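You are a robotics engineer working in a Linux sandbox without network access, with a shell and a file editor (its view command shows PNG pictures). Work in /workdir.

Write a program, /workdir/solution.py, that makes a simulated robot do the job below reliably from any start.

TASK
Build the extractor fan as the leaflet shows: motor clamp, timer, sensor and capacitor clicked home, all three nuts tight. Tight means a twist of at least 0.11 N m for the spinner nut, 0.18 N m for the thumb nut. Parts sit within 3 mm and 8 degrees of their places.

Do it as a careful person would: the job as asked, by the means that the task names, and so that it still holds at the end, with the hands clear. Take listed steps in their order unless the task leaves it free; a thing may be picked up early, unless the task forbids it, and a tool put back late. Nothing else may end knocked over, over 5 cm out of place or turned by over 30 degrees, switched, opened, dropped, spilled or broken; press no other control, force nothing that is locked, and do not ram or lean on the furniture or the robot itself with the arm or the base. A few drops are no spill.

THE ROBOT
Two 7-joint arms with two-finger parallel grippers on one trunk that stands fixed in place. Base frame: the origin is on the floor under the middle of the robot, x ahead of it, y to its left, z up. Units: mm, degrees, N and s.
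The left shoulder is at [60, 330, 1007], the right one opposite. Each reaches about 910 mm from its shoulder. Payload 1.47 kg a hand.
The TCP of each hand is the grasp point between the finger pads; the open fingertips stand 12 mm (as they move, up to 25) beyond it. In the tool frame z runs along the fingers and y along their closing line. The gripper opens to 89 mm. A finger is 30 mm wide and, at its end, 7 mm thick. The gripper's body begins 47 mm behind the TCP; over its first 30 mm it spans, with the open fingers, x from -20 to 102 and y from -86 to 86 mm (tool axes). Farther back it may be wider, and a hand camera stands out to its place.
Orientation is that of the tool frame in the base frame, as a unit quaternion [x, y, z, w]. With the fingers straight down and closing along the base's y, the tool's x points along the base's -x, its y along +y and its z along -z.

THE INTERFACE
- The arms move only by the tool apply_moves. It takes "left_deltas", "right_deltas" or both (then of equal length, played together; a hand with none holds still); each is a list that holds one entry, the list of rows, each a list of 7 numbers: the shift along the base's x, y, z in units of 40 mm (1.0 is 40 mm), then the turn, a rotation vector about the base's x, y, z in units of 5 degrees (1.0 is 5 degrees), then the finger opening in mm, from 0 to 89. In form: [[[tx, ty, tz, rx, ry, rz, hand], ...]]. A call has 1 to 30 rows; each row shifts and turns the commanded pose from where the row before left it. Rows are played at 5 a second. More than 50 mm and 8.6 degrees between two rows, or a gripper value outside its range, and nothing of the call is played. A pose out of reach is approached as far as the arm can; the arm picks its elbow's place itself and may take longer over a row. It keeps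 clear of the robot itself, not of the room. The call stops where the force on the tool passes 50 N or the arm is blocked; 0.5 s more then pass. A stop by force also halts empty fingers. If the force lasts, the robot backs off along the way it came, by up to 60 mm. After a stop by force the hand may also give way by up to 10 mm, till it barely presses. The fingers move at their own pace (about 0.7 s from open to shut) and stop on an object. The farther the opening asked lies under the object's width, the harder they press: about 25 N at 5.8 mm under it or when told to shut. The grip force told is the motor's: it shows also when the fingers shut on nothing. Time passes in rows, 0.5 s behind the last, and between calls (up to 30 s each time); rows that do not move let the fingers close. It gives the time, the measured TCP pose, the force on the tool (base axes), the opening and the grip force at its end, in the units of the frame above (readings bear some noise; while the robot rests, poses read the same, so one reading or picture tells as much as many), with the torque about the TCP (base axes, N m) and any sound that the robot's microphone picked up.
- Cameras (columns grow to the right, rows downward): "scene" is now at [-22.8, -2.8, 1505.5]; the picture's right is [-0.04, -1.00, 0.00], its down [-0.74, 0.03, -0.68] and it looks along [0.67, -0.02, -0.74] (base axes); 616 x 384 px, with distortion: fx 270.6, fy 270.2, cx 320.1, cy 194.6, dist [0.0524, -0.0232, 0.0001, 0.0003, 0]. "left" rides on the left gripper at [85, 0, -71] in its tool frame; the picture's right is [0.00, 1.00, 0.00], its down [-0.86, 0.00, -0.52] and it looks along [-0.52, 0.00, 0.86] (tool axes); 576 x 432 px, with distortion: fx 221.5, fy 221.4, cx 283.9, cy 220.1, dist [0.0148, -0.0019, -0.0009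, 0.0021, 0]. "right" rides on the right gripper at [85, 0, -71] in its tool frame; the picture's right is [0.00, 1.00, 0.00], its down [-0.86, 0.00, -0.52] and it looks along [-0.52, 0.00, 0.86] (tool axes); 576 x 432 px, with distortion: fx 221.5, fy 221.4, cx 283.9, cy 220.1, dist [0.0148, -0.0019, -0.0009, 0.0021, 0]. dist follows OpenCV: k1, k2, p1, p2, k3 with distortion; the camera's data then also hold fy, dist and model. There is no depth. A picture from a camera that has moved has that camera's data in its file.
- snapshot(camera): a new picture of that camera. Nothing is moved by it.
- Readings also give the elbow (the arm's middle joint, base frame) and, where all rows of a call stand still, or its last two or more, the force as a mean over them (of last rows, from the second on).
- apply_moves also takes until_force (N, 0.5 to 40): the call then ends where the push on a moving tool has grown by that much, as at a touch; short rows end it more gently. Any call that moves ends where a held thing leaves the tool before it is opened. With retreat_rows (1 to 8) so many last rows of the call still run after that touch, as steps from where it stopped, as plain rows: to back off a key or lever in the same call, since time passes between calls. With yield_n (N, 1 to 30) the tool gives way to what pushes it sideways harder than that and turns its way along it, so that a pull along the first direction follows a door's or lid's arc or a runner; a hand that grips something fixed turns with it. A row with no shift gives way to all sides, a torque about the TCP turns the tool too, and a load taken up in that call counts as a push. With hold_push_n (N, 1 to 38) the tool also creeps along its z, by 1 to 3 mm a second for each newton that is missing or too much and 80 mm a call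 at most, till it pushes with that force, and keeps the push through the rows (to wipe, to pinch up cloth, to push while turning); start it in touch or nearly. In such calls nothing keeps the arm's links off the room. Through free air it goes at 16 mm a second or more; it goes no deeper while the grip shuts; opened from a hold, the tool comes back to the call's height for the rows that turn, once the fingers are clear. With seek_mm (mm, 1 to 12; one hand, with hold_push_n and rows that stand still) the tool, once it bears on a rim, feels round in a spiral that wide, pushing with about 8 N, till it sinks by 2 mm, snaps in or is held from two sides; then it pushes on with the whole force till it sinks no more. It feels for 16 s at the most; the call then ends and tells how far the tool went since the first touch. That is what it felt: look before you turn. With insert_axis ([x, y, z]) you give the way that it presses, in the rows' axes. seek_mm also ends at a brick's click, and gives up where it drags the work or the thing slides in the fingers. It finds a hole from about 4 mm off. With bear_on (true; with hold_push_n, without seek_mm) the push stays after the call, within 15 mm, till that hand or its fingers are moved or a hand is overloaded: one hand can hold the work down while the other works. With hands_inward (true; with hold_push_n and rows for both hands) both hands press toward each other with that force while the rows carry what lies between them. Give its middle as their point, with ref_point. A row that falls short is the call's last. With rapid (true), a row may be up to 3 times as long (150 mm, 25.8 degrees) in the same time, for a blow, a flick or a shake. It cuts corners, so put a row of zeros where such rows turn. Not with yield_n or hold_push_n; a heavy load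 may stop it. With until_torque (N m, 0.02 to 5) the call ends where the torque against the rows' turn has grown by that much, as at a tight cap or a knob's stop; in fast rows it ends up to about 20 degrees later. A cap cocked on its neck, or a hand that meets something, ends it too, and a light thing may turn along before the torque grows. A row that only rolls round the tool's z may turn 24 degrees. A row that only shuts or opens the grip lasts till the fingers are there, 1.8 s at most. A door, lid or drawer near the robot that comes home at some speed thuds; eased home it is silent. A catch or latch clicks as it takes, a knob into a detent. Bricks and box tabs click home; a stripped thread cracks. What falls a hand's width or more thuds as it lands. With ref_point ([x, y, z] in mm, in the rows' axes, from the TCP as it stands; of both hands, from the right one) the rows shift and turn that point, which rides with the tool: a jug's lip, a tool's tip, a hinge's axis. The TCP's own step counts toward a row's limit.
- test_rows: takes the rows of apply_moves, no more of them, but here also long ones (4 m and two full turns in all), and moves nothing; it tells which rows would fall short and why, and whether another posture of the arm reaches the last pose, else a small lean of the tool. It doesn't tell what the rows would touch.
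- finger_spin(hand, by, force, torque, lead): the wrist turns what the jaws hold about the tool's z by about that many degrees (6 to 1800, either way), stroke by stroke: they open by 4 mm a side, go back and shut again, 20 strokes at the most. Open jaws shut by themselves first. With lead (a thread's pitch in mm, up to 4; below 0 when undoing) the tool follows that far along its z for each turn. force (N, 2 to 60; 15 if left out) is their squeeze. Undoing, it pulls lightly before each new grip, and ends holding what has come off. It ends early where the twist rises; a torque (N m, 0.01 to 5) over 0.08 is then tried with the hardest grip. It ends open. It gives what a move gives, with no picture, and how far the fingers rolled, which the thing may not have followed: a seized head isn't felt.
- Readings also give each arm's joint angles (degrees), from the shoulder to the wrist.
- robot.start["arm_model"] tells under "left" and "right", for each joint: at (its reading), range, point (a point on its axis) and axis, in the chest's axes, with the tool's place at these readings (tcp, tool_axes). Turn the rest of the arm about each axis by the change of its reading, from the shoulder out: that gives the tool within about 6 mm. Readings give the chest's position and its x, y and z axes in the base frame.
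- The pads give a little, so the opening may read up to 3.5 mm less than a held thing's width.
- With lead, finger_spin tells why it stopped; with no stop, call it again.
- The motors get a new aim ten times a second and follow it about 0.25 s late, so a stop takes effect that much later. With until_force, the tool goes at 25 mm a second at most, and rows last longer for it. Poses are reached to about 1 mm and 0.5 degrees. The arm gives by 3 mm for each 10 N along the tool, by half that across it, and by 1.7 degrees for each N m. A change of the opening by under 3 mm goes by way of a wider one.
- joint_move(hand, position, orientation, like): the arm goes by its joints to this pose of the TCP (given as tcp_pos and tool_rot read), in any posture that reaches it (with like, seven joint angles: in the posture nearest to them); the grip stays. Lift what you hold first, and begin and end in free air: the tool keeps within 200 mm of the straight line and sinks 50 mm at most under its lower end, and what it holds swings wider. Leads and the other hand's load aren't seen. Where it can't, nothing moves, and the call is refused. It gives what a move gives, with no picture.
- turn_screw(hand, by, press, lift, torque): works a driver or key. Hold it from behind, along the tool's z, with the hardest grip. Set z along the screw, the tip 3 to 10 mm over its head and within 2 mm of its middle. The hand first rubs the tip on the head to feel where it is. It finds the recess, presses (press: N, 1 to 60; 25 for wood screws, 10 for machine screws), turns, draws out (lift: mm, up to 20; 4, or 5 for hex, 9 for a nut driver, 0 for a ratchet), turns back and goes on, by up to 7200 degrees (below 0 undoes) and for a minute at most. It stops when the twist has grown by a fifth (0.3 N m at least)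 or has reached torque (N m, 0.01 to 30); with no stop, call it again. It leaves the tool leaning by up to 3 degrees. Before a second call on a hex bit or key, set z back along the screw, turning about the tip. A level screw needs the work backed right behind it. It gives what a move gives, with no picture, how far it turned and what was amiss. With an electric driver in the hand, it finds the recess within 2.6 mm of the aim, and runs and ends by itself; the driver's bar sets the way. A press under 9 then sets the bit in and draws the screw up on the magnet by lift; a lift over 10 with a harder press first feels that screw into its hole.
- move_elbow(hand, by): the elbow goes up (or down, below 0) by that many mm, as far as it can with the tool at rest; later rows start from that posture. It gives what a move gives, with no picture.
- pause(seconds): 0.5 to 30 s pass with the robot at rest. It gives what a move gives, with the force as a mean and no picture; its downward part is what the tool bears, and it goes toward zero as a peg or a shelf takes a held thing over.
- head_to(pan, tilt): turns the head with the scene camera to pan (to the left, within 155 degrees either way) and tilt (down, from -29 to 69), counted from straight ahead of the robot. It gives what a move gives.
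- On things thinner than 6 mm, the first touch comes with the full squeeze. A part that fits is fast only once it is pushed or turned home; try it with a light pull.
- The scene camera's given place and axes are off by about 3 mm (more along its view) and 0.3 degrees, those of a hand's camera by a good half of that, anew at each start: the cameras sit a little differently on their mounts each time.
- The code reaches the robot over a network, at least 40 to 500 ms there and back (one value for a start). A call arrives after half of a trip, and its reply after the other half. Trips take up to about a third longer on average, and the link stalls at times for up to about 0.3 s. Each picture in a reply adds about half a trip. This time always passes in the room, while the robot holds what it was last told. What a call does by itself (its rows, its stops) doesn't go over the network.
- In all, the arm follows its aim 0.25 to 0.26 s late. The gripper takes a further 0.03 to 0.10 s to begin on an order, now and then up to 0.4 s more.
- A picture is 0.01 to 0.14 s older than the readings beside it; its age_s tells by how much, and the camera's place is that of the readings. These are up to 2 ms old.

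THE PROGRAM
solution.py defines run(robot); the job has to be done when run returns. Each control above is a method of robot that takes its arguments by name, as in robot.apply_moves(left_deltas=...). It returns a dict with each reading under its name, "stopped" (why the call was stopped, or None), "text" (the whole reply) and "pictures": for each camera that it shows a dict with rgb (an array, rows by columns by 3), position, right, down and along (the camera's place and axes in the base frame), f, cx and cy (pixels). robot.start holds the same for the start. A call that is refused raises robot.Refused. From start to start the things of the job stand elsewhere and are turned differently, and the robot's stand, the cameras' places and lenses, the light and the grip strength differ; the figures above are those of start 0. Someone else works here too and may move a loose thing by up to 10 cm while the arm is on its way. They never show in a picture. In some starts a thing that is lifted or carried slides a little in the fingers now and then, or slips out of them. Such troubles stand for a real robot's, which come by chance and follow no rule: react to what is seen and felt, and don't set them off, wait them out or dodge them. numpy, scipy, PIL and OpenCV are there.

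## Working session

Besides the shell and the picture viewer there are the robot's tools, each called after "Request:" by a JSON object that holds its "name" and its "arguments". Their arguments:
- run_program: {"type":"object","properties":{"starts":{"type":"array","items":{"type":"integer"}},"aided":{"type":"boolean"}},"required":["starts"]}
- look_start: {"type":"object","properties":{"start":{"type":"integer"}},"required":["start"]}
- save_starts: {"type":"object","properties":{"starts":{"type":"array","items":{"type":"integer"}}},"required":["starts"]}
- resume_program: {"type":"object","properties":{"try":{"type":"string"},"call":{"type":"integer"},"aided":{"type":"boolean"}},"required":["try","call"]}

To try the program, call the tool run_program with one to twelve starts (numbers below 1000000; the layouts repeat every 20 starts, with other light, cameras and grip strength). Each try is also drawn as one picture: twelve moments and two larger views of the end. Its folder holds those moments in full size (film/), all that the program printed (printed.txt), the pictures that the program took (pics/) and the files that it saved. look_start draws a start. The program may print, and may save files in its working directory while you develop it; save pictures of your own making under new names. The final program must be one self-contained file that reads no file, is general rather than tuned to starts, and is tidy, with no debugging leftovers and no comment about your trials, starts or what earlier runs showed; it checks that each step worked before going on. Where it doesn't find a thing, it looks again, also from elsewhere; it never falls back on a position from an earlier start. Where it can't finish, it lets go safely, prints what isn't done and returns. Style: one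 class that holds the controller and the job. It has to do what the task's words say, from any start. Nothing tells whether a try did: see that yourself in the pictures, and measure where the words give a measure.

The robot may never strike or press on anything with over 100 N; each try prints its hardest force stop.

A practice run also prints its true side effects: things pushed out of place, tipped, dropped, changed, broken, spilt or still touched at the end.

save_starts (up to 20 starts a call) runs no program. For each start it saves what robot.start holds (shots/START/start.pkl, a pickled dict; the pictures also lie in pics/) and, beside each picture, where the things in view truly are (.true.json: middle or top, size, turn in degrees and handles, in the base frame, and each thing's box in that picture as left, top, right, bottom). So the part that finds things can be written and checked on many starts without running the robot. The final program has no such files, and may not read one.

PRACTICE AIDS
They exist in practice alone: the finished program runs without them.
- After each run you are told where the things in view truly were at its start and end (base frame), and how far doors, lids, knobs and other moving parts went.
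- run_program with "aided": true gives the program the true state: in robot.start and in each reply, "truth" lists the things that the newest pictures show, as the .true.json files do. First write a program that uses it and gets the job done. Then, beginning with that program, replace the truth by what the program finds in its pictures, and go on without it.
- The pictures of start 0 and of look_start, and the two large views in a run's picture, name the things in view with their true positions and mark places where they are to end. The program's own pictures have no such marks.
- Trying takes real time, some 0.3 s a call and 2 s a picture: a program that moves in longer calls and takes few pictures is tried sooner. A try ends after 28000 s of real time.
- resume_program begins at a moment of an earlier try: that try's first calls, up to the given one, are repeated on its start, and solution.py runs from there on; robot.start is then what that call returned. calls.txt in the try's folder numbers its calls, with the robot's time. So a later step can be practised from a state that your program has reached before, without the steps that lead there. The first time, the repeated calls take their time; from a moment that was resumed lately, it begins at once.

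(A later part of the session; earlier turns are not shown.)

View /workdir/runs/022_start107/film.png

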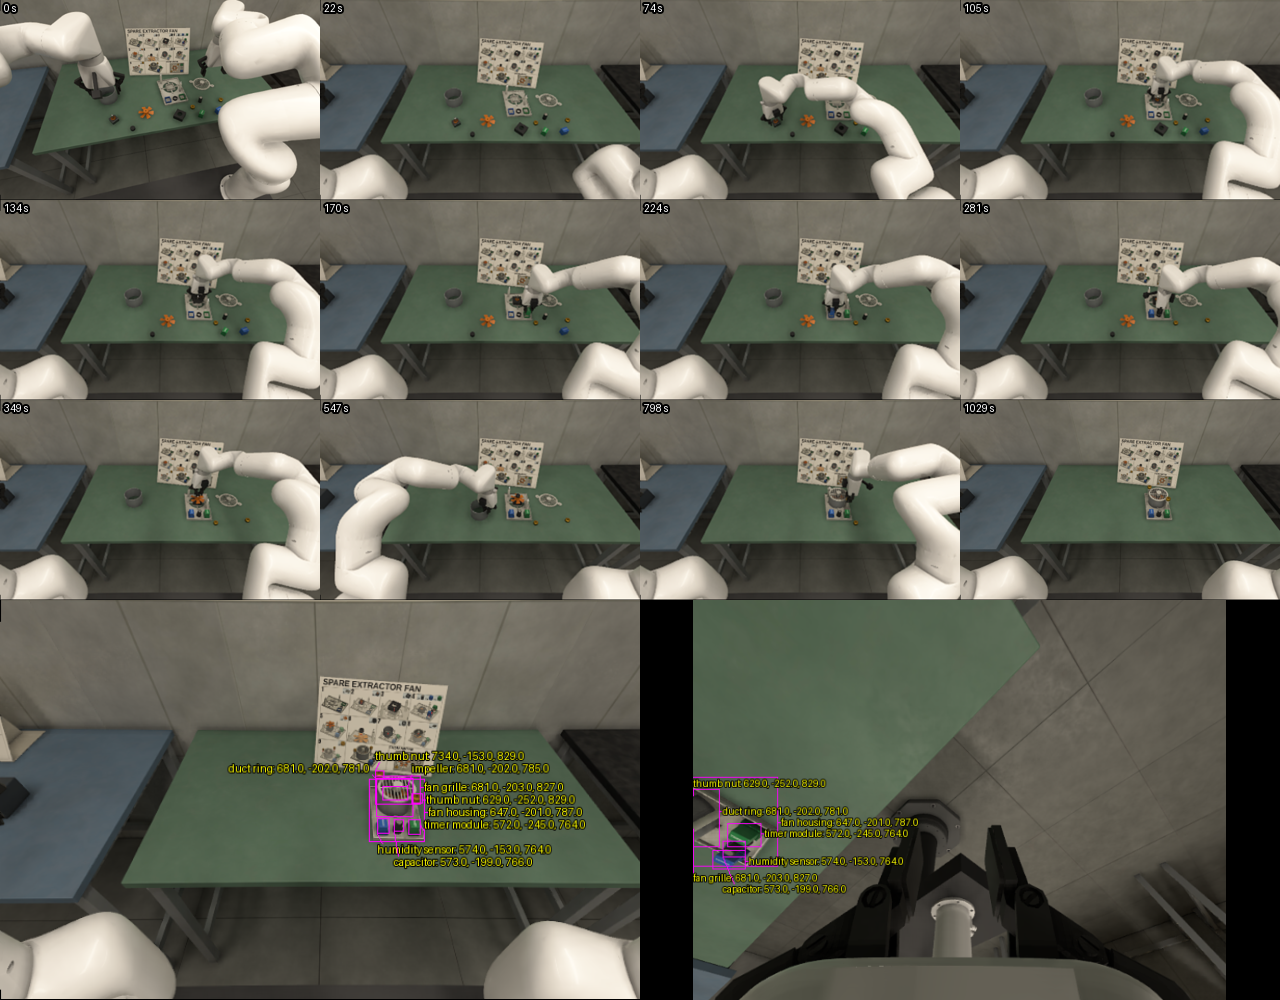

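```bash
cd /workdir/dev; ls; cat mk.sh; wc -l src/*; cat hooks.py; cat exp4.py | head -60
```

```text
base.py
cam.py
colstat.py
exp1.py
exp2.py
exp3.py
exp4.py
fing.py
fing2.py
fith.py
fith2.py
fitp.py
hooks.py
hpar.pkl
hpar2.pkl
layouts.py
lg.sh
link.py
lv.py
mask89.npy
mk.sh
mont.py
pp.sh
rect.py
res.py
rl.sh
run1.py
run2.py
run3.py
run4.py
run5.py
run6.py
scenes0.png
scenes1.png
src
src_bak1
src_bak2
st.sh
t.png
t1.py
t2.png
t2.py
t3.py
t4.py
t5.py
t5b.py
t6.py
t7.py
t8.py
t9.py
tdet.py
tempty.py
tplan.py
trough.py
vis.py
#!/bin/bash
cd /workdir/dev; cat src/[1-9]_*.py > ../solution.py
[ "$1" = final ] || cat hooks.py >> ../solution.py
python3 -m py_compile ../solution.py && wc -l ../solution.py
  173 src/1_geometry.py
  190 src/2_models.py
  351 src/3_vision.py
  852 src/4_builder.py
 1566 total


# ================= development only =================
import pickle, time, traceback, re
_L = open('log.txt', 'w')
_TN = {'fan housing': HOUSING, 'fan motor': 'motor', 'motor clamp': 'motor clamp', 'timer module': 'timer', 'humidity sensor': 'sensor', 'capacitor': 'capacitor', 'impeller': 'impeller', 'spinner nut': 'spinner nut', 'duct ring': 'duct ring', 'fan grille': 'grille', 'thumb nut': 'thumb nut', 'fan leaflet': LEAFLET}
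_D = [0]
def _f(x):
    if isinstance(x, np.ndarray) and x.shape == (4, 4):
        z = x[:3, 2]
        return '<%.1f %.1f %.1f y%.1f t%.1f>' % (*x[:3, 3], heading(x), np.degrees(np.arccos(np.clip(z[2], -1, 1))))
    if isinstance(x, Plan): return 'Plan(%s %s w%g g%s -> %s)' % (x.name, x.hand, x.pinch.width, _f(x.grasp), _f(x.goal))
    if isinstance(x, (float, np.floating)): return '%.2f' % x
    if isinstance(x, SimpleNamespace): return 'v%s' % getattr(x, 'n', '')
    if isinstance(x, Prism): return 'P'
    if isinstance(x, np.ndarray): return str(x.round(2).tolist()) if x.size < 8 else 'arr'
    if isinstance(x, (list, tuple)): return '[' + ' '.join(map(_f, x[:6])) + ']'
    return str(x)
def log(*a): print(' ' * _D[0] + ' '.join(map(_f, a)), file=_L, flush=True)
class Proxy:
    def __init__(s, r): s.r = r; s.start = r.start; s.Refused = r.Refused; s.n = 0; s.pic = None; s.truth = None
    def __getattr__(s, k):
        def call(**kw):
            s.n += 1; R = getattr(s.r, k)(**kw)
            if k == 'test_rows': log('test', len(list(kw.values())[0][0]), [str(b)[:110] for a, b in R.items() if 'short' in a]); return R
            if k == 'snapshot': s.pic = R['pictures'][kw['camera']]; s.truth = R.get('truth'); R.get('heard') and log('SNAPSHOT HEARD', R['heard']); return R
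            h = kw.get('hand') or ('left' if 'left_deltas' in kw else 'right')
            x = {a: b for a, b in R.items() if not a.startswith(('left_', 'right_', 'chest', 'head', 'truth', 'text', 'pictures', 'left joints', 'right joints', 'stopped in')) and a != 't' and b is not None}
            log('.%d %s t%.0f %s n%s p%s F%s M%s o%s %s' % (s.n, k[:5], R['t'], h[0], len(kw.get(h + '_deltas', [[]])[0]), R[h + '_tcp_pos'], R[h + '_force'], R[h + '_moment'][2], str(R[h + '_opening']) + (' q%s' % [round(q) for q in R[h + '_joint angles']] if k != 'apply_moves' or len(kw[h + '_deltas'][0]) > 7 else ''), re.sub(r'stopped in row (\d+) \(\w+ hand\): the force on the tool changed by as much[^"]*', r'TOUCH \1', str(x))[:260] if x else ''))
            return R
        return call
class Logged(FanBuilder):
    def keep(s, v, hand):
        v.n = s.robot.n; p = dict(s.robot.pic); p['rgb'] = cv2.imencode('.png', p['rgb'])[1]
        pickle.dump(dict(pic=p, hand=hand, camera=v.camera, tool=s.tool(hand) if hand in SHOULDERS else None, opening=s.readings.get(hand + '_opening'), loose=dict(s.loose), fitted=dict(s.fitted), in_hand=s.in_hand, held=s.held and (s.held.name, s.held.grasp), truth=s.robot.truth, table=None if s.table is None else np.packbits(s.table), stack=[f.name for f in traceback.extract_stack() if f.name in _W]), open('v%03d.pkl' % v.n, 'wb'))
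    def look(s, hand):
        new = hand not in s.mount; v = super().look(hand); s.keep(v, hand)
        log('look', v, hand, 'bias', s.bias[hand][0], *(('mount', s.mount[hand][:3, 3] - CAMERA_MOUNT[:3, 3]) if new and hand in s.mount else ()))
        return v
    def measure(s, views, prisms, guess, spread, others, frame=None, *a, **kw):
        r = super().measure(views, prisms, guess, spread, others, frame, *a, **kw); F = guess if frame is None else frame
        if tuple(spread[:2]) != (0, 0): log('measure', ([n for n, k in KINDS.items() if k.prisms is prisms] + [HOUSING])[0], F[:3, :3].T @ (r[0] - guess)[:3, 3], F[:3, :3].T @ turn_between(guess, r[0]), r[1])
        return r
    def review(s, views, focus=None):
        b = dict(s.loose); super().review(views, focus)
        for n in KINDS:
            if (n in b) != (n in s.loose) or n in b and norm((b[n] - s.loose[n])[:3, 3]) > 8: log('CHANGE', n, b.get(n), s.loose.get(n))
        for t in s.robot.truth or ():
            n = _TN[t['name']]; c = [(norm(f[:2, 3] - t['centre'][:2]), m) for m, f in s.loose.items() if m == n or n == 'thumb nut' and n in m]
            if c and min(c)[0] > 6 and t['foot_top_z'][0] < 743 or t['tilt'] > 3 and t['foot_top_z'][0] < 743: log('TRUTH differs', n, t['centre'], t['yaw'], t['tilt'])
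    def check_hold(s, view):
        b = s.in_hand; super().check_hold(view); tr = [t for t in s.robot.truth or () if _TN[t['name']] in s.held.name and norm(np.subtract(t['centre'], s.tool(s.held.hand)[:3, 3])) < 75]
        log('hold', (s.in_hand - b)[2, 3], s.tool(s.held.hand) @ s.in_hand, [(t['centre'], t['yaw'], t['tilt'], t['foot_top_z']) for t in tr])
    def overviews(s):
        for views in super().overviews():
            pickle.dump(dict(pic={**views[0].lens, 'rgb': cv2.imencode('.png', views[0].lens['rgb'])[1]}, clear=views[0].clear, camera=views[0].camera), open('s%03d.pkl' % views[-1].n, 'wb'))
            yield views
    def inspect(s, name, place, expected):
        t0 = time.process_time(); r = super().inspect(name, place, expected)
        log('INSPECT', name, r, s.robot.n, *((carried(s.loose[name], middle_of(PARTS[name])), tilt(s.loose[name])) if r else ()), 'true', sorted([(t['centre'], t['yaw'], t['tilt']) for t in s.robot.truth or () if _TN[t['name']] == name or _TN[t['name']] == name[-9:]], key=lambda t: norm(t[0] - place))[:1], 'cpu', time.process_time() - t0)
        return r
    def lower(s, hand, *a):
        r = super().lower(hand, *a)
        if s.in_hand is not None and HOUSING in s.loose and s.held.name in PARTS:
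            e = inv(s.seat(s.held.name)) @ s.tool(hand) @ s.in_hand
            if norm(e[:2, 3]) < 20: log('LOW', s.held.name, e, r)
        return r
    def confirm(s, name, hand):
        r = super().confirm(name, hand)
        log('TRUTH', [(t['name'], t['centre'], t['yaw'], t['tilt'], t['foot_top_z']) for t in s.robot.truth or () if _TN[t['name']] in (HOUSING, name) or _TN[t['name']] == name[-9:]]); return r
_W = 'survey plan_to_seat plan_relay take set_down bring_housing_near insert click screw confirm fit hover find_level check_hold settle recover press relatch park retrieve seek inspect plan_righting'.split()
def _wrap(k):
    f = getattr(Logged, k, None)
    if f is None: return
    def g(s, *a, **kw):
        quiet = k in ('settle', 'check_hold', 'hover', 'survey', 'recover', 'plan_to_seat', 'park', 'relatch')
        if not quiet: log('>' + k, *a)
        _D[0] += 1
        try: r = f(s, *a, **kw)
        except Exception as e:
            _D[0] -= 1; log('!' + k, repr(e)); raise
        _D[0] -= 1
        if k == 'settle': log('settled', (a[1] - s.tool(a[0]) @ a[2])[:3, 3], turn_between(s.tool(a[0]) @ a[2], a[1]))
        elif r is not None and not quiet: log('<' + k, r)
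        return r
    setattr(Logged, k, g)
for _k in _W: _wrap(_k)
def run(robot):
    t0 = time.time(); b = Logged(Proxy(robot))
    try: b.build()
    except Stop: print('STOP')
    except Exception: print(traceback.format_exc()[-400:]); log(traceback.format_exc())
    log('END', b.done, 'real %.0f cpu %.0f' % (time.time() - t0, time.process_time()))

class Stop(BaseException): pass
_fails = [0]
_fit = Logged.fit
def _fit2(s, name):
    try: return _fit(s, name)
    except Exception as e:
        if not isinstance(e, RuntimeError): log(traceback.format_exc())
        _fails[0] += 1
        if _fails[0] >= MAXFAIL: raise Stop()
        raise
Logged.fit = _fit2
MAXFAIL = 14

def _drop(s, name, mode, rng):
    s.survey([LEAFLET, HOUSING, name])
    if name in s.fallen: return
    if not s.in_reach(s.loose[HOUSING]): s.bring_housing_near()
    plan = s.plan_relay(name, s.loose[name])
    if plan is None: return
    s.take(plan); hand = plan.hand
    if mode == 'housing':
        p = carried(s.loose[HOUSING], np.array([rng.uniform(-90, 90), rng.uniform(-55, 55), 0]))
        s.travel(hand, tool_pose(p, bearing(hand, p) + 180))
    elif mode == 'low':
        s.travel(hand, plan.goal @ plan.grasp); s.move(hand, raised(plan.goal @ plan.grasp, 60), 20)
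    else:
        p = plan.goal[:3, 3]; t = tool_pose(p, bearing(hand, p) + 180 + rng.uniform(-30, 30), 75)
        s.travel(hand, t)
        if mode == 'side': s.move(hand, raised(s.tool(hand), -85), 20, until_force=5)
    log('DROP', name, mode, s.tool(hand) @ s.in_hand)
    s.held = s.in_hand = None; s.fallen.add(name); s.grip(hand, plan.pinch.width + 12); s.grip(hand, 89)
def _build(s):
    rng = np.random.default_rng(int(s.robot.start['pictures']['scene']['rgb'].sum()))
    s.screw = lambda name: s.fitted.__setitem__(name, pose(PARTS[name].seat) @ pose((0, 0, 6)))
    for name in PARTS:
        mode = rng.choice(MODES.get(name, ['none']))
        if mode != 'none': s.persist(lambda: _drop(s, name, mode, rng))
        if not s.persist(lambda: s.fit(name), name): break
        s.done.append(name)
    s.persist(s.withdraw)
    print(s.done[-1:])
Logged.build = _build
_M = ['side', 'high', 'housing']
MODES = {'motor': ['none'], 'motor clamp': ['side', 'none'], 'timer': ['none'], 'sensor': ['none'], 'capacitor': ['side', 'side', 'housing'], 'impeller': ['low', 'housing', 'none'], 'spinner nut': ['side', 'side', 'housing'], 'duct ring': ['low', 'none'], 'grille': ['low', 'none'], 'first thumb nut': ['side', 'housing']}
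MAXFAIL = 5
_seek = Logged.seek
def _seek2(s, name):
    try: return _seek(s, name)
    except RuntimeError as e:
        if 'not found' in str(e): raise Stop()
        raise
Logged.seek = _seek2
```

```bash
cd /workdir/dev; cat src/4_builder.py | sed -n 1,420p
```

```text
# ---------------------------------------------------------------- the controller and the job

TABLE_HEIGHT, TRAVEL_HEIGHT = 740, 120
PARKED = {"left": tool_pose((400, 680, 1020), 225), "right": tool_pose((400, -680, 1020), 135)}
EASY_POSTURE = [-46, 12, 0, 108, 0, 60, 0]
LOOKOUTS = [(("left", 595, 260), ("right", 595, -330)), (("left", 500, 80), ("right", 520, -520)),
            (("left", 600, 450), ("right", 620, -130))]
SEAT_LEANS, TABLE_LEANS = (0, 8, 16), (0, 8, 16, 24, 32, 40, 48)
FEELING = [(0, 0), (0, 0), (1.2, 0), (-1.2, 0), (0, 1.2), (0, -1.2), (2.4, 0), (-2.4, 0)]

# One move of a thing: by which hand, held how (the tool in the thing's frame), and to which pose.
Plan = namedtuple("Plan", "name hand pinch grasp goal")


class FanBuilder:
    """Drives the robot and builds the fan. A step that goes wrong raises RuntimeError."""

    def __init__(self, robot):
        self.robot, self.readings = robot, robot.start
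        self.opening = dict.fromkeys(SHOULDERS, 89)
        self.bias = {hand: (np.zeros(3), np.eye(3)) for hand in SHOULDERS}
        self.mount = {}          # each hand's camera in its tool frame
        self.level = {}          # what is to be added to the heights that this camera tells
        self.away = set(SHOULDERS)  # the hands that are not parked
        self.cramped = set()     # the arms that fell short of a pose
        self.table = None        # the cells of the map that lie on the table
        self.loose = {}          # the poses of what stands on the table
        self.fitted = {}         # the poses in the housing of what sits in it
        self.fallen = set()      # the parts that may lie anywhere, in any attitude, or hemmed in
        self.held = None         # the plan of what is in a hand
        self.in_hand = None      # its pose in the tool frame
        self.snaps = self.pops = 0  # how often a catch was heard to take, and to let go
        self.tight = set()
        self.done = []

    # ------------------------------------------------------------ moving

    def command(self, control, **arguments):
        self.readings = getattr(self.robot, control)(**arguments)
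        heard = str(self.readings.get("heard"))
        self.snaps, self.pops = self.snaps + heard.count("snap"), self.pops + heard.count("pop")

    def reading(self, hand):
        frame = pose(self.readings[hand + "_tcp_pos"])
        frame[:3, :3] = Rotation.from_quat(self.readings[hand + "_tool_rot"]).as_matrix()
        return frame

    def tool(self, hand):
        """The tool's pose in the frame in which its camera measures."""
        frame, (shift, turn) = self.reading(hand), self.bias[hand]
        frame[:3, 3] += shift
        frame[:3, :3] = turn @ frame[:3, :3]
        return frame

    def rows(self, hand, poses):
        poses = [self.tool(hand), *poses]
        return [[*map(float, (b[:3, 3] - a[:3, 3]) / 40), *map(float, turn_between(a, b) / 5), self.opening[hand]]
                for a, b in zip(poses, poses[1:])]

    def play(self, hand, poses, **options):
        """Leads the tool through the poses, and tells whether a touch stopped it."""
        rows = self.rows(hand, poses)
        for first in range(0, len(rows), 30):
            self.command("apply_moves", **{hand + "_deltas": [rows[first:first + 30]]}, **options)
            if self.held and self.readings[self.held.hand + "_opening"] < self.held.pinch.width * 0.85 - 2:
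                name, self.held, self.in_hand = self.held.name, None, None
                self.fallen |= {name} & set(PARTS)
                raise RuntimeError(f"the {name} slipped out of the fingers")
            if any("out of reach" in key for key in self.readings):
                self.cramped.add(hand)
                raise RuntimeError(f"the {hand} arm fell short")
            if self.readings["stopped"]:
                if "until_force" not in options:
                    raise RuntimeError(f"the {hand} arm was stopped: {self.readings['stopped']}")
                return True
        return False

    def line(self, hand, start, goal, step):
        """Poses from start to goal, turning the way round that the last joint allows."""
        yaws = [bearing(hand, end[:3, 3]) + roll(hand, end) for end in (start, goal)]
        joint = self.readings[hand + "_joint angles"][6] * (1 if hand == "left" else -1)
        if norm(turn_between(start, self.tool(hand))) < 5:
            yaws[0] += 360 * round((180 + joint - roll(hand, start)) / 360)
        if norm(turn_between(start, goal)) < 5:
            yaws[1] = yaws[0] + wrapped(yaws[1] - yaws[0])
        leans = [pose(yaw=-heading(end)) @ end for end in (start, goal)]
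        shift, lean = goal[:3, 3] - start[:3, 3], turn_between(*leans)
        count = int(max(norm(shift) / step, (abs(yaws[1] - yaws[0]) + norm(lean)) / 8)) + 1
        leans[0][:3, 3] = 0
        return [pose(start[:3, 3] + share * shift, yaws[0] + share * (yaws[1] - yaws[0]))
                @ pose(turn=share * lean) @ leans[0] for share in np.arange(1, count + 1) / count]

    def holds(self, hand):
        return self.held is not None and self.held.hand == hand

    def bulk(self, hand):
        """Points on a hand and its load, in the tool frame."""
        load = placed(KINDS[self.held.name].prisms, self.in_hand) if self.holds(hand) else []
        return np.vstack([hand_surface(self.opening[hand])] + [contour(prism, np.zeros(3), 15)[:, :3] for prism in load])

    def route(self, hand, start, goal, step=40):
        """A line, drawn towards the shoulder wherever it is out of reach or near the leaflet.

        A steep lean is taken, and given up, on the spot.
        """
        points, poses = self.bulk(hand), [start]
        leaflet = self.prisms(LEAFLET) if LEAFLET in self.loose else []
        stops = [start, *(tool_pose(end[:3, 3], heading(end)) for end in (start, goal)
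                          if tilt(end) < STEEP and abs(wrapped(heading(goal) - heading(start))) > 40), goal]
        for tool in [tool for leg in zip(stops, stops[1:]) for tool in self.line(hand, *leg, step)]:
            back = pose(yaw=bearing(hand, tool[:3, 3]))[:3, 0] * -4
            for _ in range(100):
                if stretch(hand, tool) < FULL_STRETCH and all(
                        distances(prism, carried(tool, points)).min() > 8 for prism in leaflet):
                    break
                tool = pose(back) @ tool
            jump = tool[:3, 3] - poses[-1][:3, 3]
            count = int(norm(jump) / (1.15 * step)) + 1
            poses += [pose(-jump * left / count) @ tool for left in reversed(range(count))]
        return poses[1:]

    def move(self, hand, goal, step=40, **options):
        poses = self.route(hand, self.tool(hand), goal, step)
        return self.play(hand, poses + poses[-1:], **options)

    def above(self, hand, tool):
        """The pose straight over this one in which the hand and its load pass over everything."""
        bottom = carried(tool, np.vstack([hand_surface(0), self.bulk(hand)]))[:, 2].min()
        extra = sum(0.8 * PARTS[name].radius for name in self.fallen if not self.held)
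        return raised(tool, max(0, TABLE_HEIGHT + TRAVEL_HEIGHT + extra - bottom))

    def can_visit(self, hand, stops):
        """Whether the arm, as it stands, can come down on each of the poses in turn, and rise again."""
        poses = [self.above(hand, self.tool(hand))]
        for stop in stops:
            top = self.above(hand, stop)
            poses += self.route(hand, poses[-1], top)[::-5][::-1] + [stop, top]
        reply = self.robot.test_rows(**{hand + "_deltas": [self.rows(hand, poses)[:30]]})
        return not any("fall short" in key for key in reply)

    def rise(self, hand):
        tool = self.tool(hand)
        top = self.above(hand, tool)
        if top[2, 3] > tool[2, 3] + 5:
            self.move(hand, top, 25)

    def travel(self, hand, goal):
        """Takes a hand to the place over a goal, once the other hand is out of the way."""
        for other in self.away - {hand}:
            self.park(other)
        if hand in self.cramped or abs(self.readings[hand + "_joint angles"][2]) > 100:
            self.park(hand)
        self.away.add(hand)
        self.rise(hand)
        if not self.holds(hand):
            self.opening[hand] = 89
        self.move(hand, self.above(hand, goal))

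    def park(self, hand):
        """Takes a hand aside, and its arm back into an easy posture."""
        place = PARKED[hand]
        try:
            self.rise(hand)
            self.move(hand, place)
        except RuntimeError as mishap:
            if "fell short" not in str(mishap) or self.tool(hand)[2, 3] < TABLE_HEIGHT + TRAVEL_HEIGHT + 20:
                raise
        if abs(np.subtract(self.readings[hand + "_joint angles"], EASY_POSTURE)).max() > 40:
            self.command("joint_move", hand=hand, position=place[:3, 3].tolist(), like=EASY_POSTURE,
                         orientation=Rotation.from_matrix(place[:3, :3]).as_quat().tolist())
        self.cramped.discard(hand)
        self.away.discard(hand)

    def withdraw(self):
        for hand in sorted(self.away):
            self.park(hand)

    def settle(self, hand, goal, point):
        """Comes down in steps that work off the arm's slack, till `point` in the tool is over the goal."""
        for step, height in enumerate((4, 2.5, 1, 0)):
            tool = self.tool(hand)
            shift = (raised(goal, height) - tool @ point)[:3, 3]
            if step and norm(shift[:2]) < 0.6:
                return
            aim = pose(shift) @ tool if step else raised(goal, height) @ inv(point)
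            self.play(hand, self.line(hand, tool, aim, 15) + [aim])

    def lower(self, hand, depth, force, step=3):
        """Goes straight down, and tells whether a touch stopped the hand."""
        tool = self.tool(hand)
        return self.play(hand, self.line(hand, tool, raised(tool, -depth), step), until_force=force)

    def grip(self, hand, opening):
        self.opening[hand] = min(89, round(opening))
        self.play(hand, [self.tool(hand)] * 2)
        return self.readings[hand + "_opening"]

    # ------------------------------------------------------------ seeing

    def prisms(self, name):
        """The prisms of a thing on the table; the housing comes with what sits in it."""
        return placed(self.model(name), self.loose[name])

    def model(self, name):
        inner = self.fitted.items() if name == HOUSING else ()
        return KINDS[name].prisms + [prism for part, seat in inner for prism in placed(PARTS[part].prisms, seat)]

    def load(self):
        if self.held is None:
            return []
        return placed(KINDS[self.held.name].prisms, self.tool(self.held.hand) @ self.in_hand)

    def surroundings(self, position, reach, without=None):
        """The prisms of the things on the table near a position."""
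        return [prism for name, frame in self.loose.items()
                if name != without and norm(frame[:2, 3] - position[:2]) < reach + KINDS[name].radius
                for prism in self.prisms(name)]

    def look(self, hand):
        """A view from a hand's camera; the first one also finds that camera's true place."""
        picture = self.robot.snapshot(camera=hand)["pictures"][hand]
        tool, reading = raised(camera_pose(picture), self.level.get(hand, 0)) @ inv(CAMERA_MOUNT), self.reading(hand)
        self.bias[hand] = tool[:3, 3] - reading[:3, 3], tool[:3, :3] @ reading[:3, :3].T
        opening = self.readings[hand + "_opening"]
        if hand not in self.mount:
            def edges(_, motion):
                lines = pad_edges(opening).reshape(-1, 3, 3) @ tool[:3, :3].T
                lines[:, 0] = carried(motion, lines[:, 0] + tool[:3, 3])
                return lines.reshape(-1, 9), np.full((len(lines), 3), 50.0)

            motion, agreement = align([make_view(picture, tool @ CAMERA_MOUNT, [])], edges, tool,
                                      (3, 3, 3, 0, 0, 0), (8, 6, 3, 2, 1.5, 1.5))
            if agreement > 0.6:
                self.mount[hand] = inv(motion @ tool) @ tool @ CAMERA_MOUNT
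        return make_view(picture, tool @ self.mount.get(hand, CAMERA_MOUNT), [(tool, finger_blocks(opening))])

    def measure(self, views, prisms, guess, spread, others, frame=None, radii=(8, 5, 3, 2, 1.5)):
        """The pose near the guess at which prisms fit the views' edges, and the share that fits."""
        motion, agreement = align(views, lambda view, moved: visible_edges(view, placed(prisms, moved @ guess), others),
                                  guess if frame is None else frame, spread, radii)
        return motion @ guess, agreement

    def refine(self, name, views, shift=4, lift=0):
        """Measures a thing on the table anew, and tells whether it is about where it was."""
        kind, guess = KINDS[name], self.loose[name]
        others = self.surroundings(guess[:3, 3], kind.radius + 60, name) + self.load()
        others += self.prisms(name)[len(kind.prisms):]
        spread = (shift, shift, lift, 0, 0, 0 if kind.period == ROUND else 60 * shift / kind.radius)
        found, agreement = self.measure(views, kind.prisms, guess, spread, others, upright(guess, guess[2, 3]))
        if agreement > 0.4:
            self.loose[name] = found
        return agreement > 0.4

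    def review(self, views, focus=None):
        """Checks that the things in sight are where they were, and seeks those that are not."""
        for view in views:
            lay_on_table(view, TABLE_HEIGHT)
        if self.table is None:
            self.table = table_outline(views)
        free = [view.seen & self.table for view in views]

        def strike_out(prisms):
            for view, usable in zip(views, free):
                usable &= ~covered(prisms, view, TABLE_HEIGHT)

        if self.load():
            strike_out(self.load())
        names = [name for name in sorted(KINDS, key=lambda name: -KINDS[name].radius)
                 if name not in {*self.fitted, *self.fallen, self.held and self.held.name}]
        for name in [name for name in names if name in self.loose]:
            if max(share_seen(self.prisms(name), *pair, TABLE_HEIGHT) for pair in zip(views, free)) > 0.6:
                score, found = best_match(self.model(name), [self.loose[name]], views, free, TABLE_HEIGHT, 4)
                if name == focus != HOUSING and score > 0.4:
                    score, found = detect(self.model(name), KINDS[name], views, free, TABLE_HEIGHT, [found[:3, 3]])
                if name == focus and score > 0.55:
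                    self.loose[name] = found
                if score <= 0.55 and not self.refine(name, views[-2:]):
                    del self.loose[name]
                    continue
            strike_out(self.prisms(name))
        for name in [name for name in names if name not in self.loose]:
            kind = KINDS[name]
            places = likely_places(kind, views, free, TABLE_HEIGHT, 2 if kind.radius > 100 else 3 if kind.radius > 40 else 7)
            score, found = detect(self.model(name), kind, views, free, TABLE_HEIGHT, places)
            if score > 0.6:
                self.loose[name] = found
                self.refine(name, views[-2:])
                strike_out(self.prisms(name))

    def overviews(self):
        """Yields views of the whole table, each time from other places."""
        self.withdraw()
        self.command("head_to", pan=0, tilt=47)
        picture = self.robot.snapshot(camera="scene")["pictures"]["scene"]
        scene = make_view(picture, camera_pose(picture),
                          [(self.tool(hand), finger_blocks(89) + BODY_BLOCKS) for hand in SHOULDERS])
        for lookouts in LOOKOUTS:
            views = [scene]
            for hand, x, y in lookouts:
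                self.travel(hand, tool_pose((x, y, TABLE_HEIGHT + 330), 180, 25))
                views.append(self.look(hand))
            self.review(views)
            yield views

    def survey(self, wanted):
        """Looks over the table till the wanted things are found."""
        if not (set(wanted) <= set(self.loose) or any(set(wanted) <= set(self.loose) for _ in self.overviews())):
            raise RuntimeError("not found: " + ", ".join(name for name in wanted if name not in self.loose))

    def scene(self, place, reach):
        """The table top and the known things near a place."""
        return [table_prism(self.table, TABLE_HEIGHT)] + self.surroundings(place, reach)

    def inspect(self, name, place, expected):
        """Looks at a place from four sides, and tells whether a part lies there in any attitude."""
        kind, views = PARTS[name], []
        hand = min(SHOULDERS, key=lambda hand: norm(SHOULDERS[hand] - place))
        if hand not in self.level:
            self.find_level(hand)
        for turn in (45, 135, 225, 315):
            self.travel(hand, tool_pose(place, bearing(hand, place) + turn) @ pose((50, 0, -30)))
            views.append(self.look(hand))
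            lay_on_table(views[-1], TABLE_HEIGHT)
        if norm(self.loose[HOUSING][:3, 3] - place) < 200:
            self.refine(HOUSING, views)
        scene, cells = self.scene(place, 200), norm((map_points(0) - place)[..., :2], axis=2) < 60
        place = next(stray_places(kind, views, scene, cells, TABLE_HEIGHT))
        support, middle, fits = colour_support(kind, views, scene, place), pose(middle_of(kind)), []
        found = any_attitude(kind, support, place)
        standing = upright(found @ middle, TABLE_HEIGHT)
        for guess, turn in [*product([found], (0, 180, 90, -90)), *product([standing], (0, 180))]:
            guess = guess @ turned_over(kind, turn)
            frame, agreement = self.measure(views, kind.prisms, guess, (2, 2, 2, 6, 6, 6 * (kind.period != ROUND)),
                                            scene, guess @ middle, (3, 2, 1.5, 1.5))
            if agreement > 0.33 and support(frame) > 0.12 and lowest(kind.prisms, frame) > TABLE_HEIGHT - 6:
                mark = mark_contrast(MARKS[name], views, scene, frame) if name in MARKS else 0
                fits.append((agreement + support(frame) / 2 + 2 * mark + 0.05 * frame[:3, 2] @ expected[:3, 2], frame))
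        if fits:
            frame = max(fits, key=lambda fit: fit[0])[1]
            self.loose[name] = frame @ pose(yaw=np.degrees(np.arctan2(frame[2, 1], frame[2, 0])) * (kind.period == ROUND))
        return bool(fits)

    def seek(self, name):
        """Finds a fallen part: where it was last laid, or else wherever its colour shows."""
        kind, expected = PARTS[name], self.loose.pop(name, None)
        if expected is not None and self.inspect(name, carried(expected, middle_of(kind)), expected):
            return
        for views in self.overviews():
            near = np.min([norm((map_points(0) - shoulder)[..., :2], axis=2) for shoulder in SHOULDERS.values()], 0) < 900
            places = stray_places(kind, views, self.scene(np.zeros(3), np.inf), self.table & near, TABLE_HEIGHT)
            if any(self.inspect(name, place, np.eye(4)) for place in islice(places, 2)):
                return
        raise RuntimeError(f"the fallen {name} was not found")

    # ------------------------------------------------------------ planning

    def strain(self, hand, tool, opening, obstacles):
        """How awkward a pose of the tool is; endless if it is out of reach or meets something."""
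        reach, turn = stretch(hand, raised(tool, 35)), abs(roll(hand, tool) - 180)
        points, gap = carried(tool, hand_surface(min(89, round(opening)))), 12
        if (not 230 < reach < FULL_STRETCH - 3 or turn > (145 if tilt(tool) > STEEP else 45)
                or points[:, 2].min() < TABLE_HEIGHT):
            return np.inf
        for prism, low, high in obstacles:
            near = points[((points > low) & (points < high)).all(1)]
            if len(near):
                gap = min(gap, distances(prism, near).min() - (10 if high[2] > TABLE_HEIGHT + 200 else 0))
        return np.inf if gap < 2 else max(0, reach - 600) / 40 + turn / 360 + (12 - gap) ** 2 / 100

    def obstacles(self, place, name=None):
        """The prisms near a place, with boxes round them; of a thing to be held there, only the housing counts."""
        return boxed(self.surroundings(place[:3, 3], 300, name) + placed(self.model(name) if name == HOUSING else [], place))

    def plan(self, name, start, goal, period, leans):
        """The easiest way to take a thing from start to goal, or to the goal turned by periods."""
        here, there = self.obstacles(start, name), self.obstacles(goal, name)
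        least, best = np.inf, None
        for lean, hand, pinch in product(leans, SHOULDERS, KINDS[name].pinches):
            if lean / 16 >= least:
                break
            grasps = {way: grasp_pose(pinch, way, lean) for way in pinch.directions}
            taking = {way: self.strain(hand, start @ grasp, pinch.width + 18, here) for way, grasp in grasps.items()}
            if min(taking.values()) >= least:
                continue
            giving = {way: self.strain(hand, goal @ grasp, pinch.width + 10, there) for way, grasp in grasps.items()}
            for first, last in product(grasps, grasps):
                cost = lean / 16 + taking[first] + giving[last]
                if (last - first) % period == 0 and cost < least:
                    least, best = cost, Plan(name, hand, pinch, grasps[first], goal @ pose(yaw=last - first))
        return best

    def seat(self, name):
        return self.loose[HOUSING] @ pose(PARTS[name].seat)

    def plan_to_seat(self, name, start):
        return self.plan(name, start, self.seat(name), PARTS[name].period, SEAT_LEANS)

    def free_spots(self, name, start, keep_clear=()):
        """Empty places on the table for a part, the handiest for both its next moves first."""
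        radius = PARTS[name].radius
        margin = cv2.distanceTransform(np.pad(self.table, 1).astype(np.uint8), cv2.DIST_L2, 3)[1:-1, 1:-1] * CELL
        margin = margin[::8, ::8] - radius
        spots, margin = map_points(TABLE_HEIGHT)[::8, ::8][margin > 35], margin[margin > 35]
        things = [prism for other in self.loose if other != name for prism in self.prisms(other)]
        gap = np.min([distances(prism, spots + (0, 0, 3)) for prism in things + list(keep_clear)], 0) - radius
        cost = np.maximum(0, 60 - gap) / 20 + np.maximum(0, 130 - margin) / 60 + norm(spots - start[:3, 3], axis=1) / 400
        for end in (start, self.seat(name)):
            shoulder = min(SHOULDERS.values(), key=lambda shoulder: norm(shoulder - end[:3, 3]))
            cost += np.maximum(0, norm((spots - shoulder)[:, :2], axis=1) - 650) / 40
        cost[gap < 12] = np.inf
        while np.isfinite(cost.min()):
            spot = spots[cost.argmin()]
            cost[norm(spots - spot, axis=1) < 45] = np.inf
            yield pose(spot)

    def plan_relay(self, name, start, keep_clear=(), onward=True):
        """A move to an empty place, from which the part can go on to its seat."""
        for spot in islice(self.free_spots(name, start, keep_clear), 12):
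            plan = self.plan(name, start, spot, ROUND, TABLE_LEANS)
            if plan and (not onward or self.plan_to_seat(name, plan.goal)):
```

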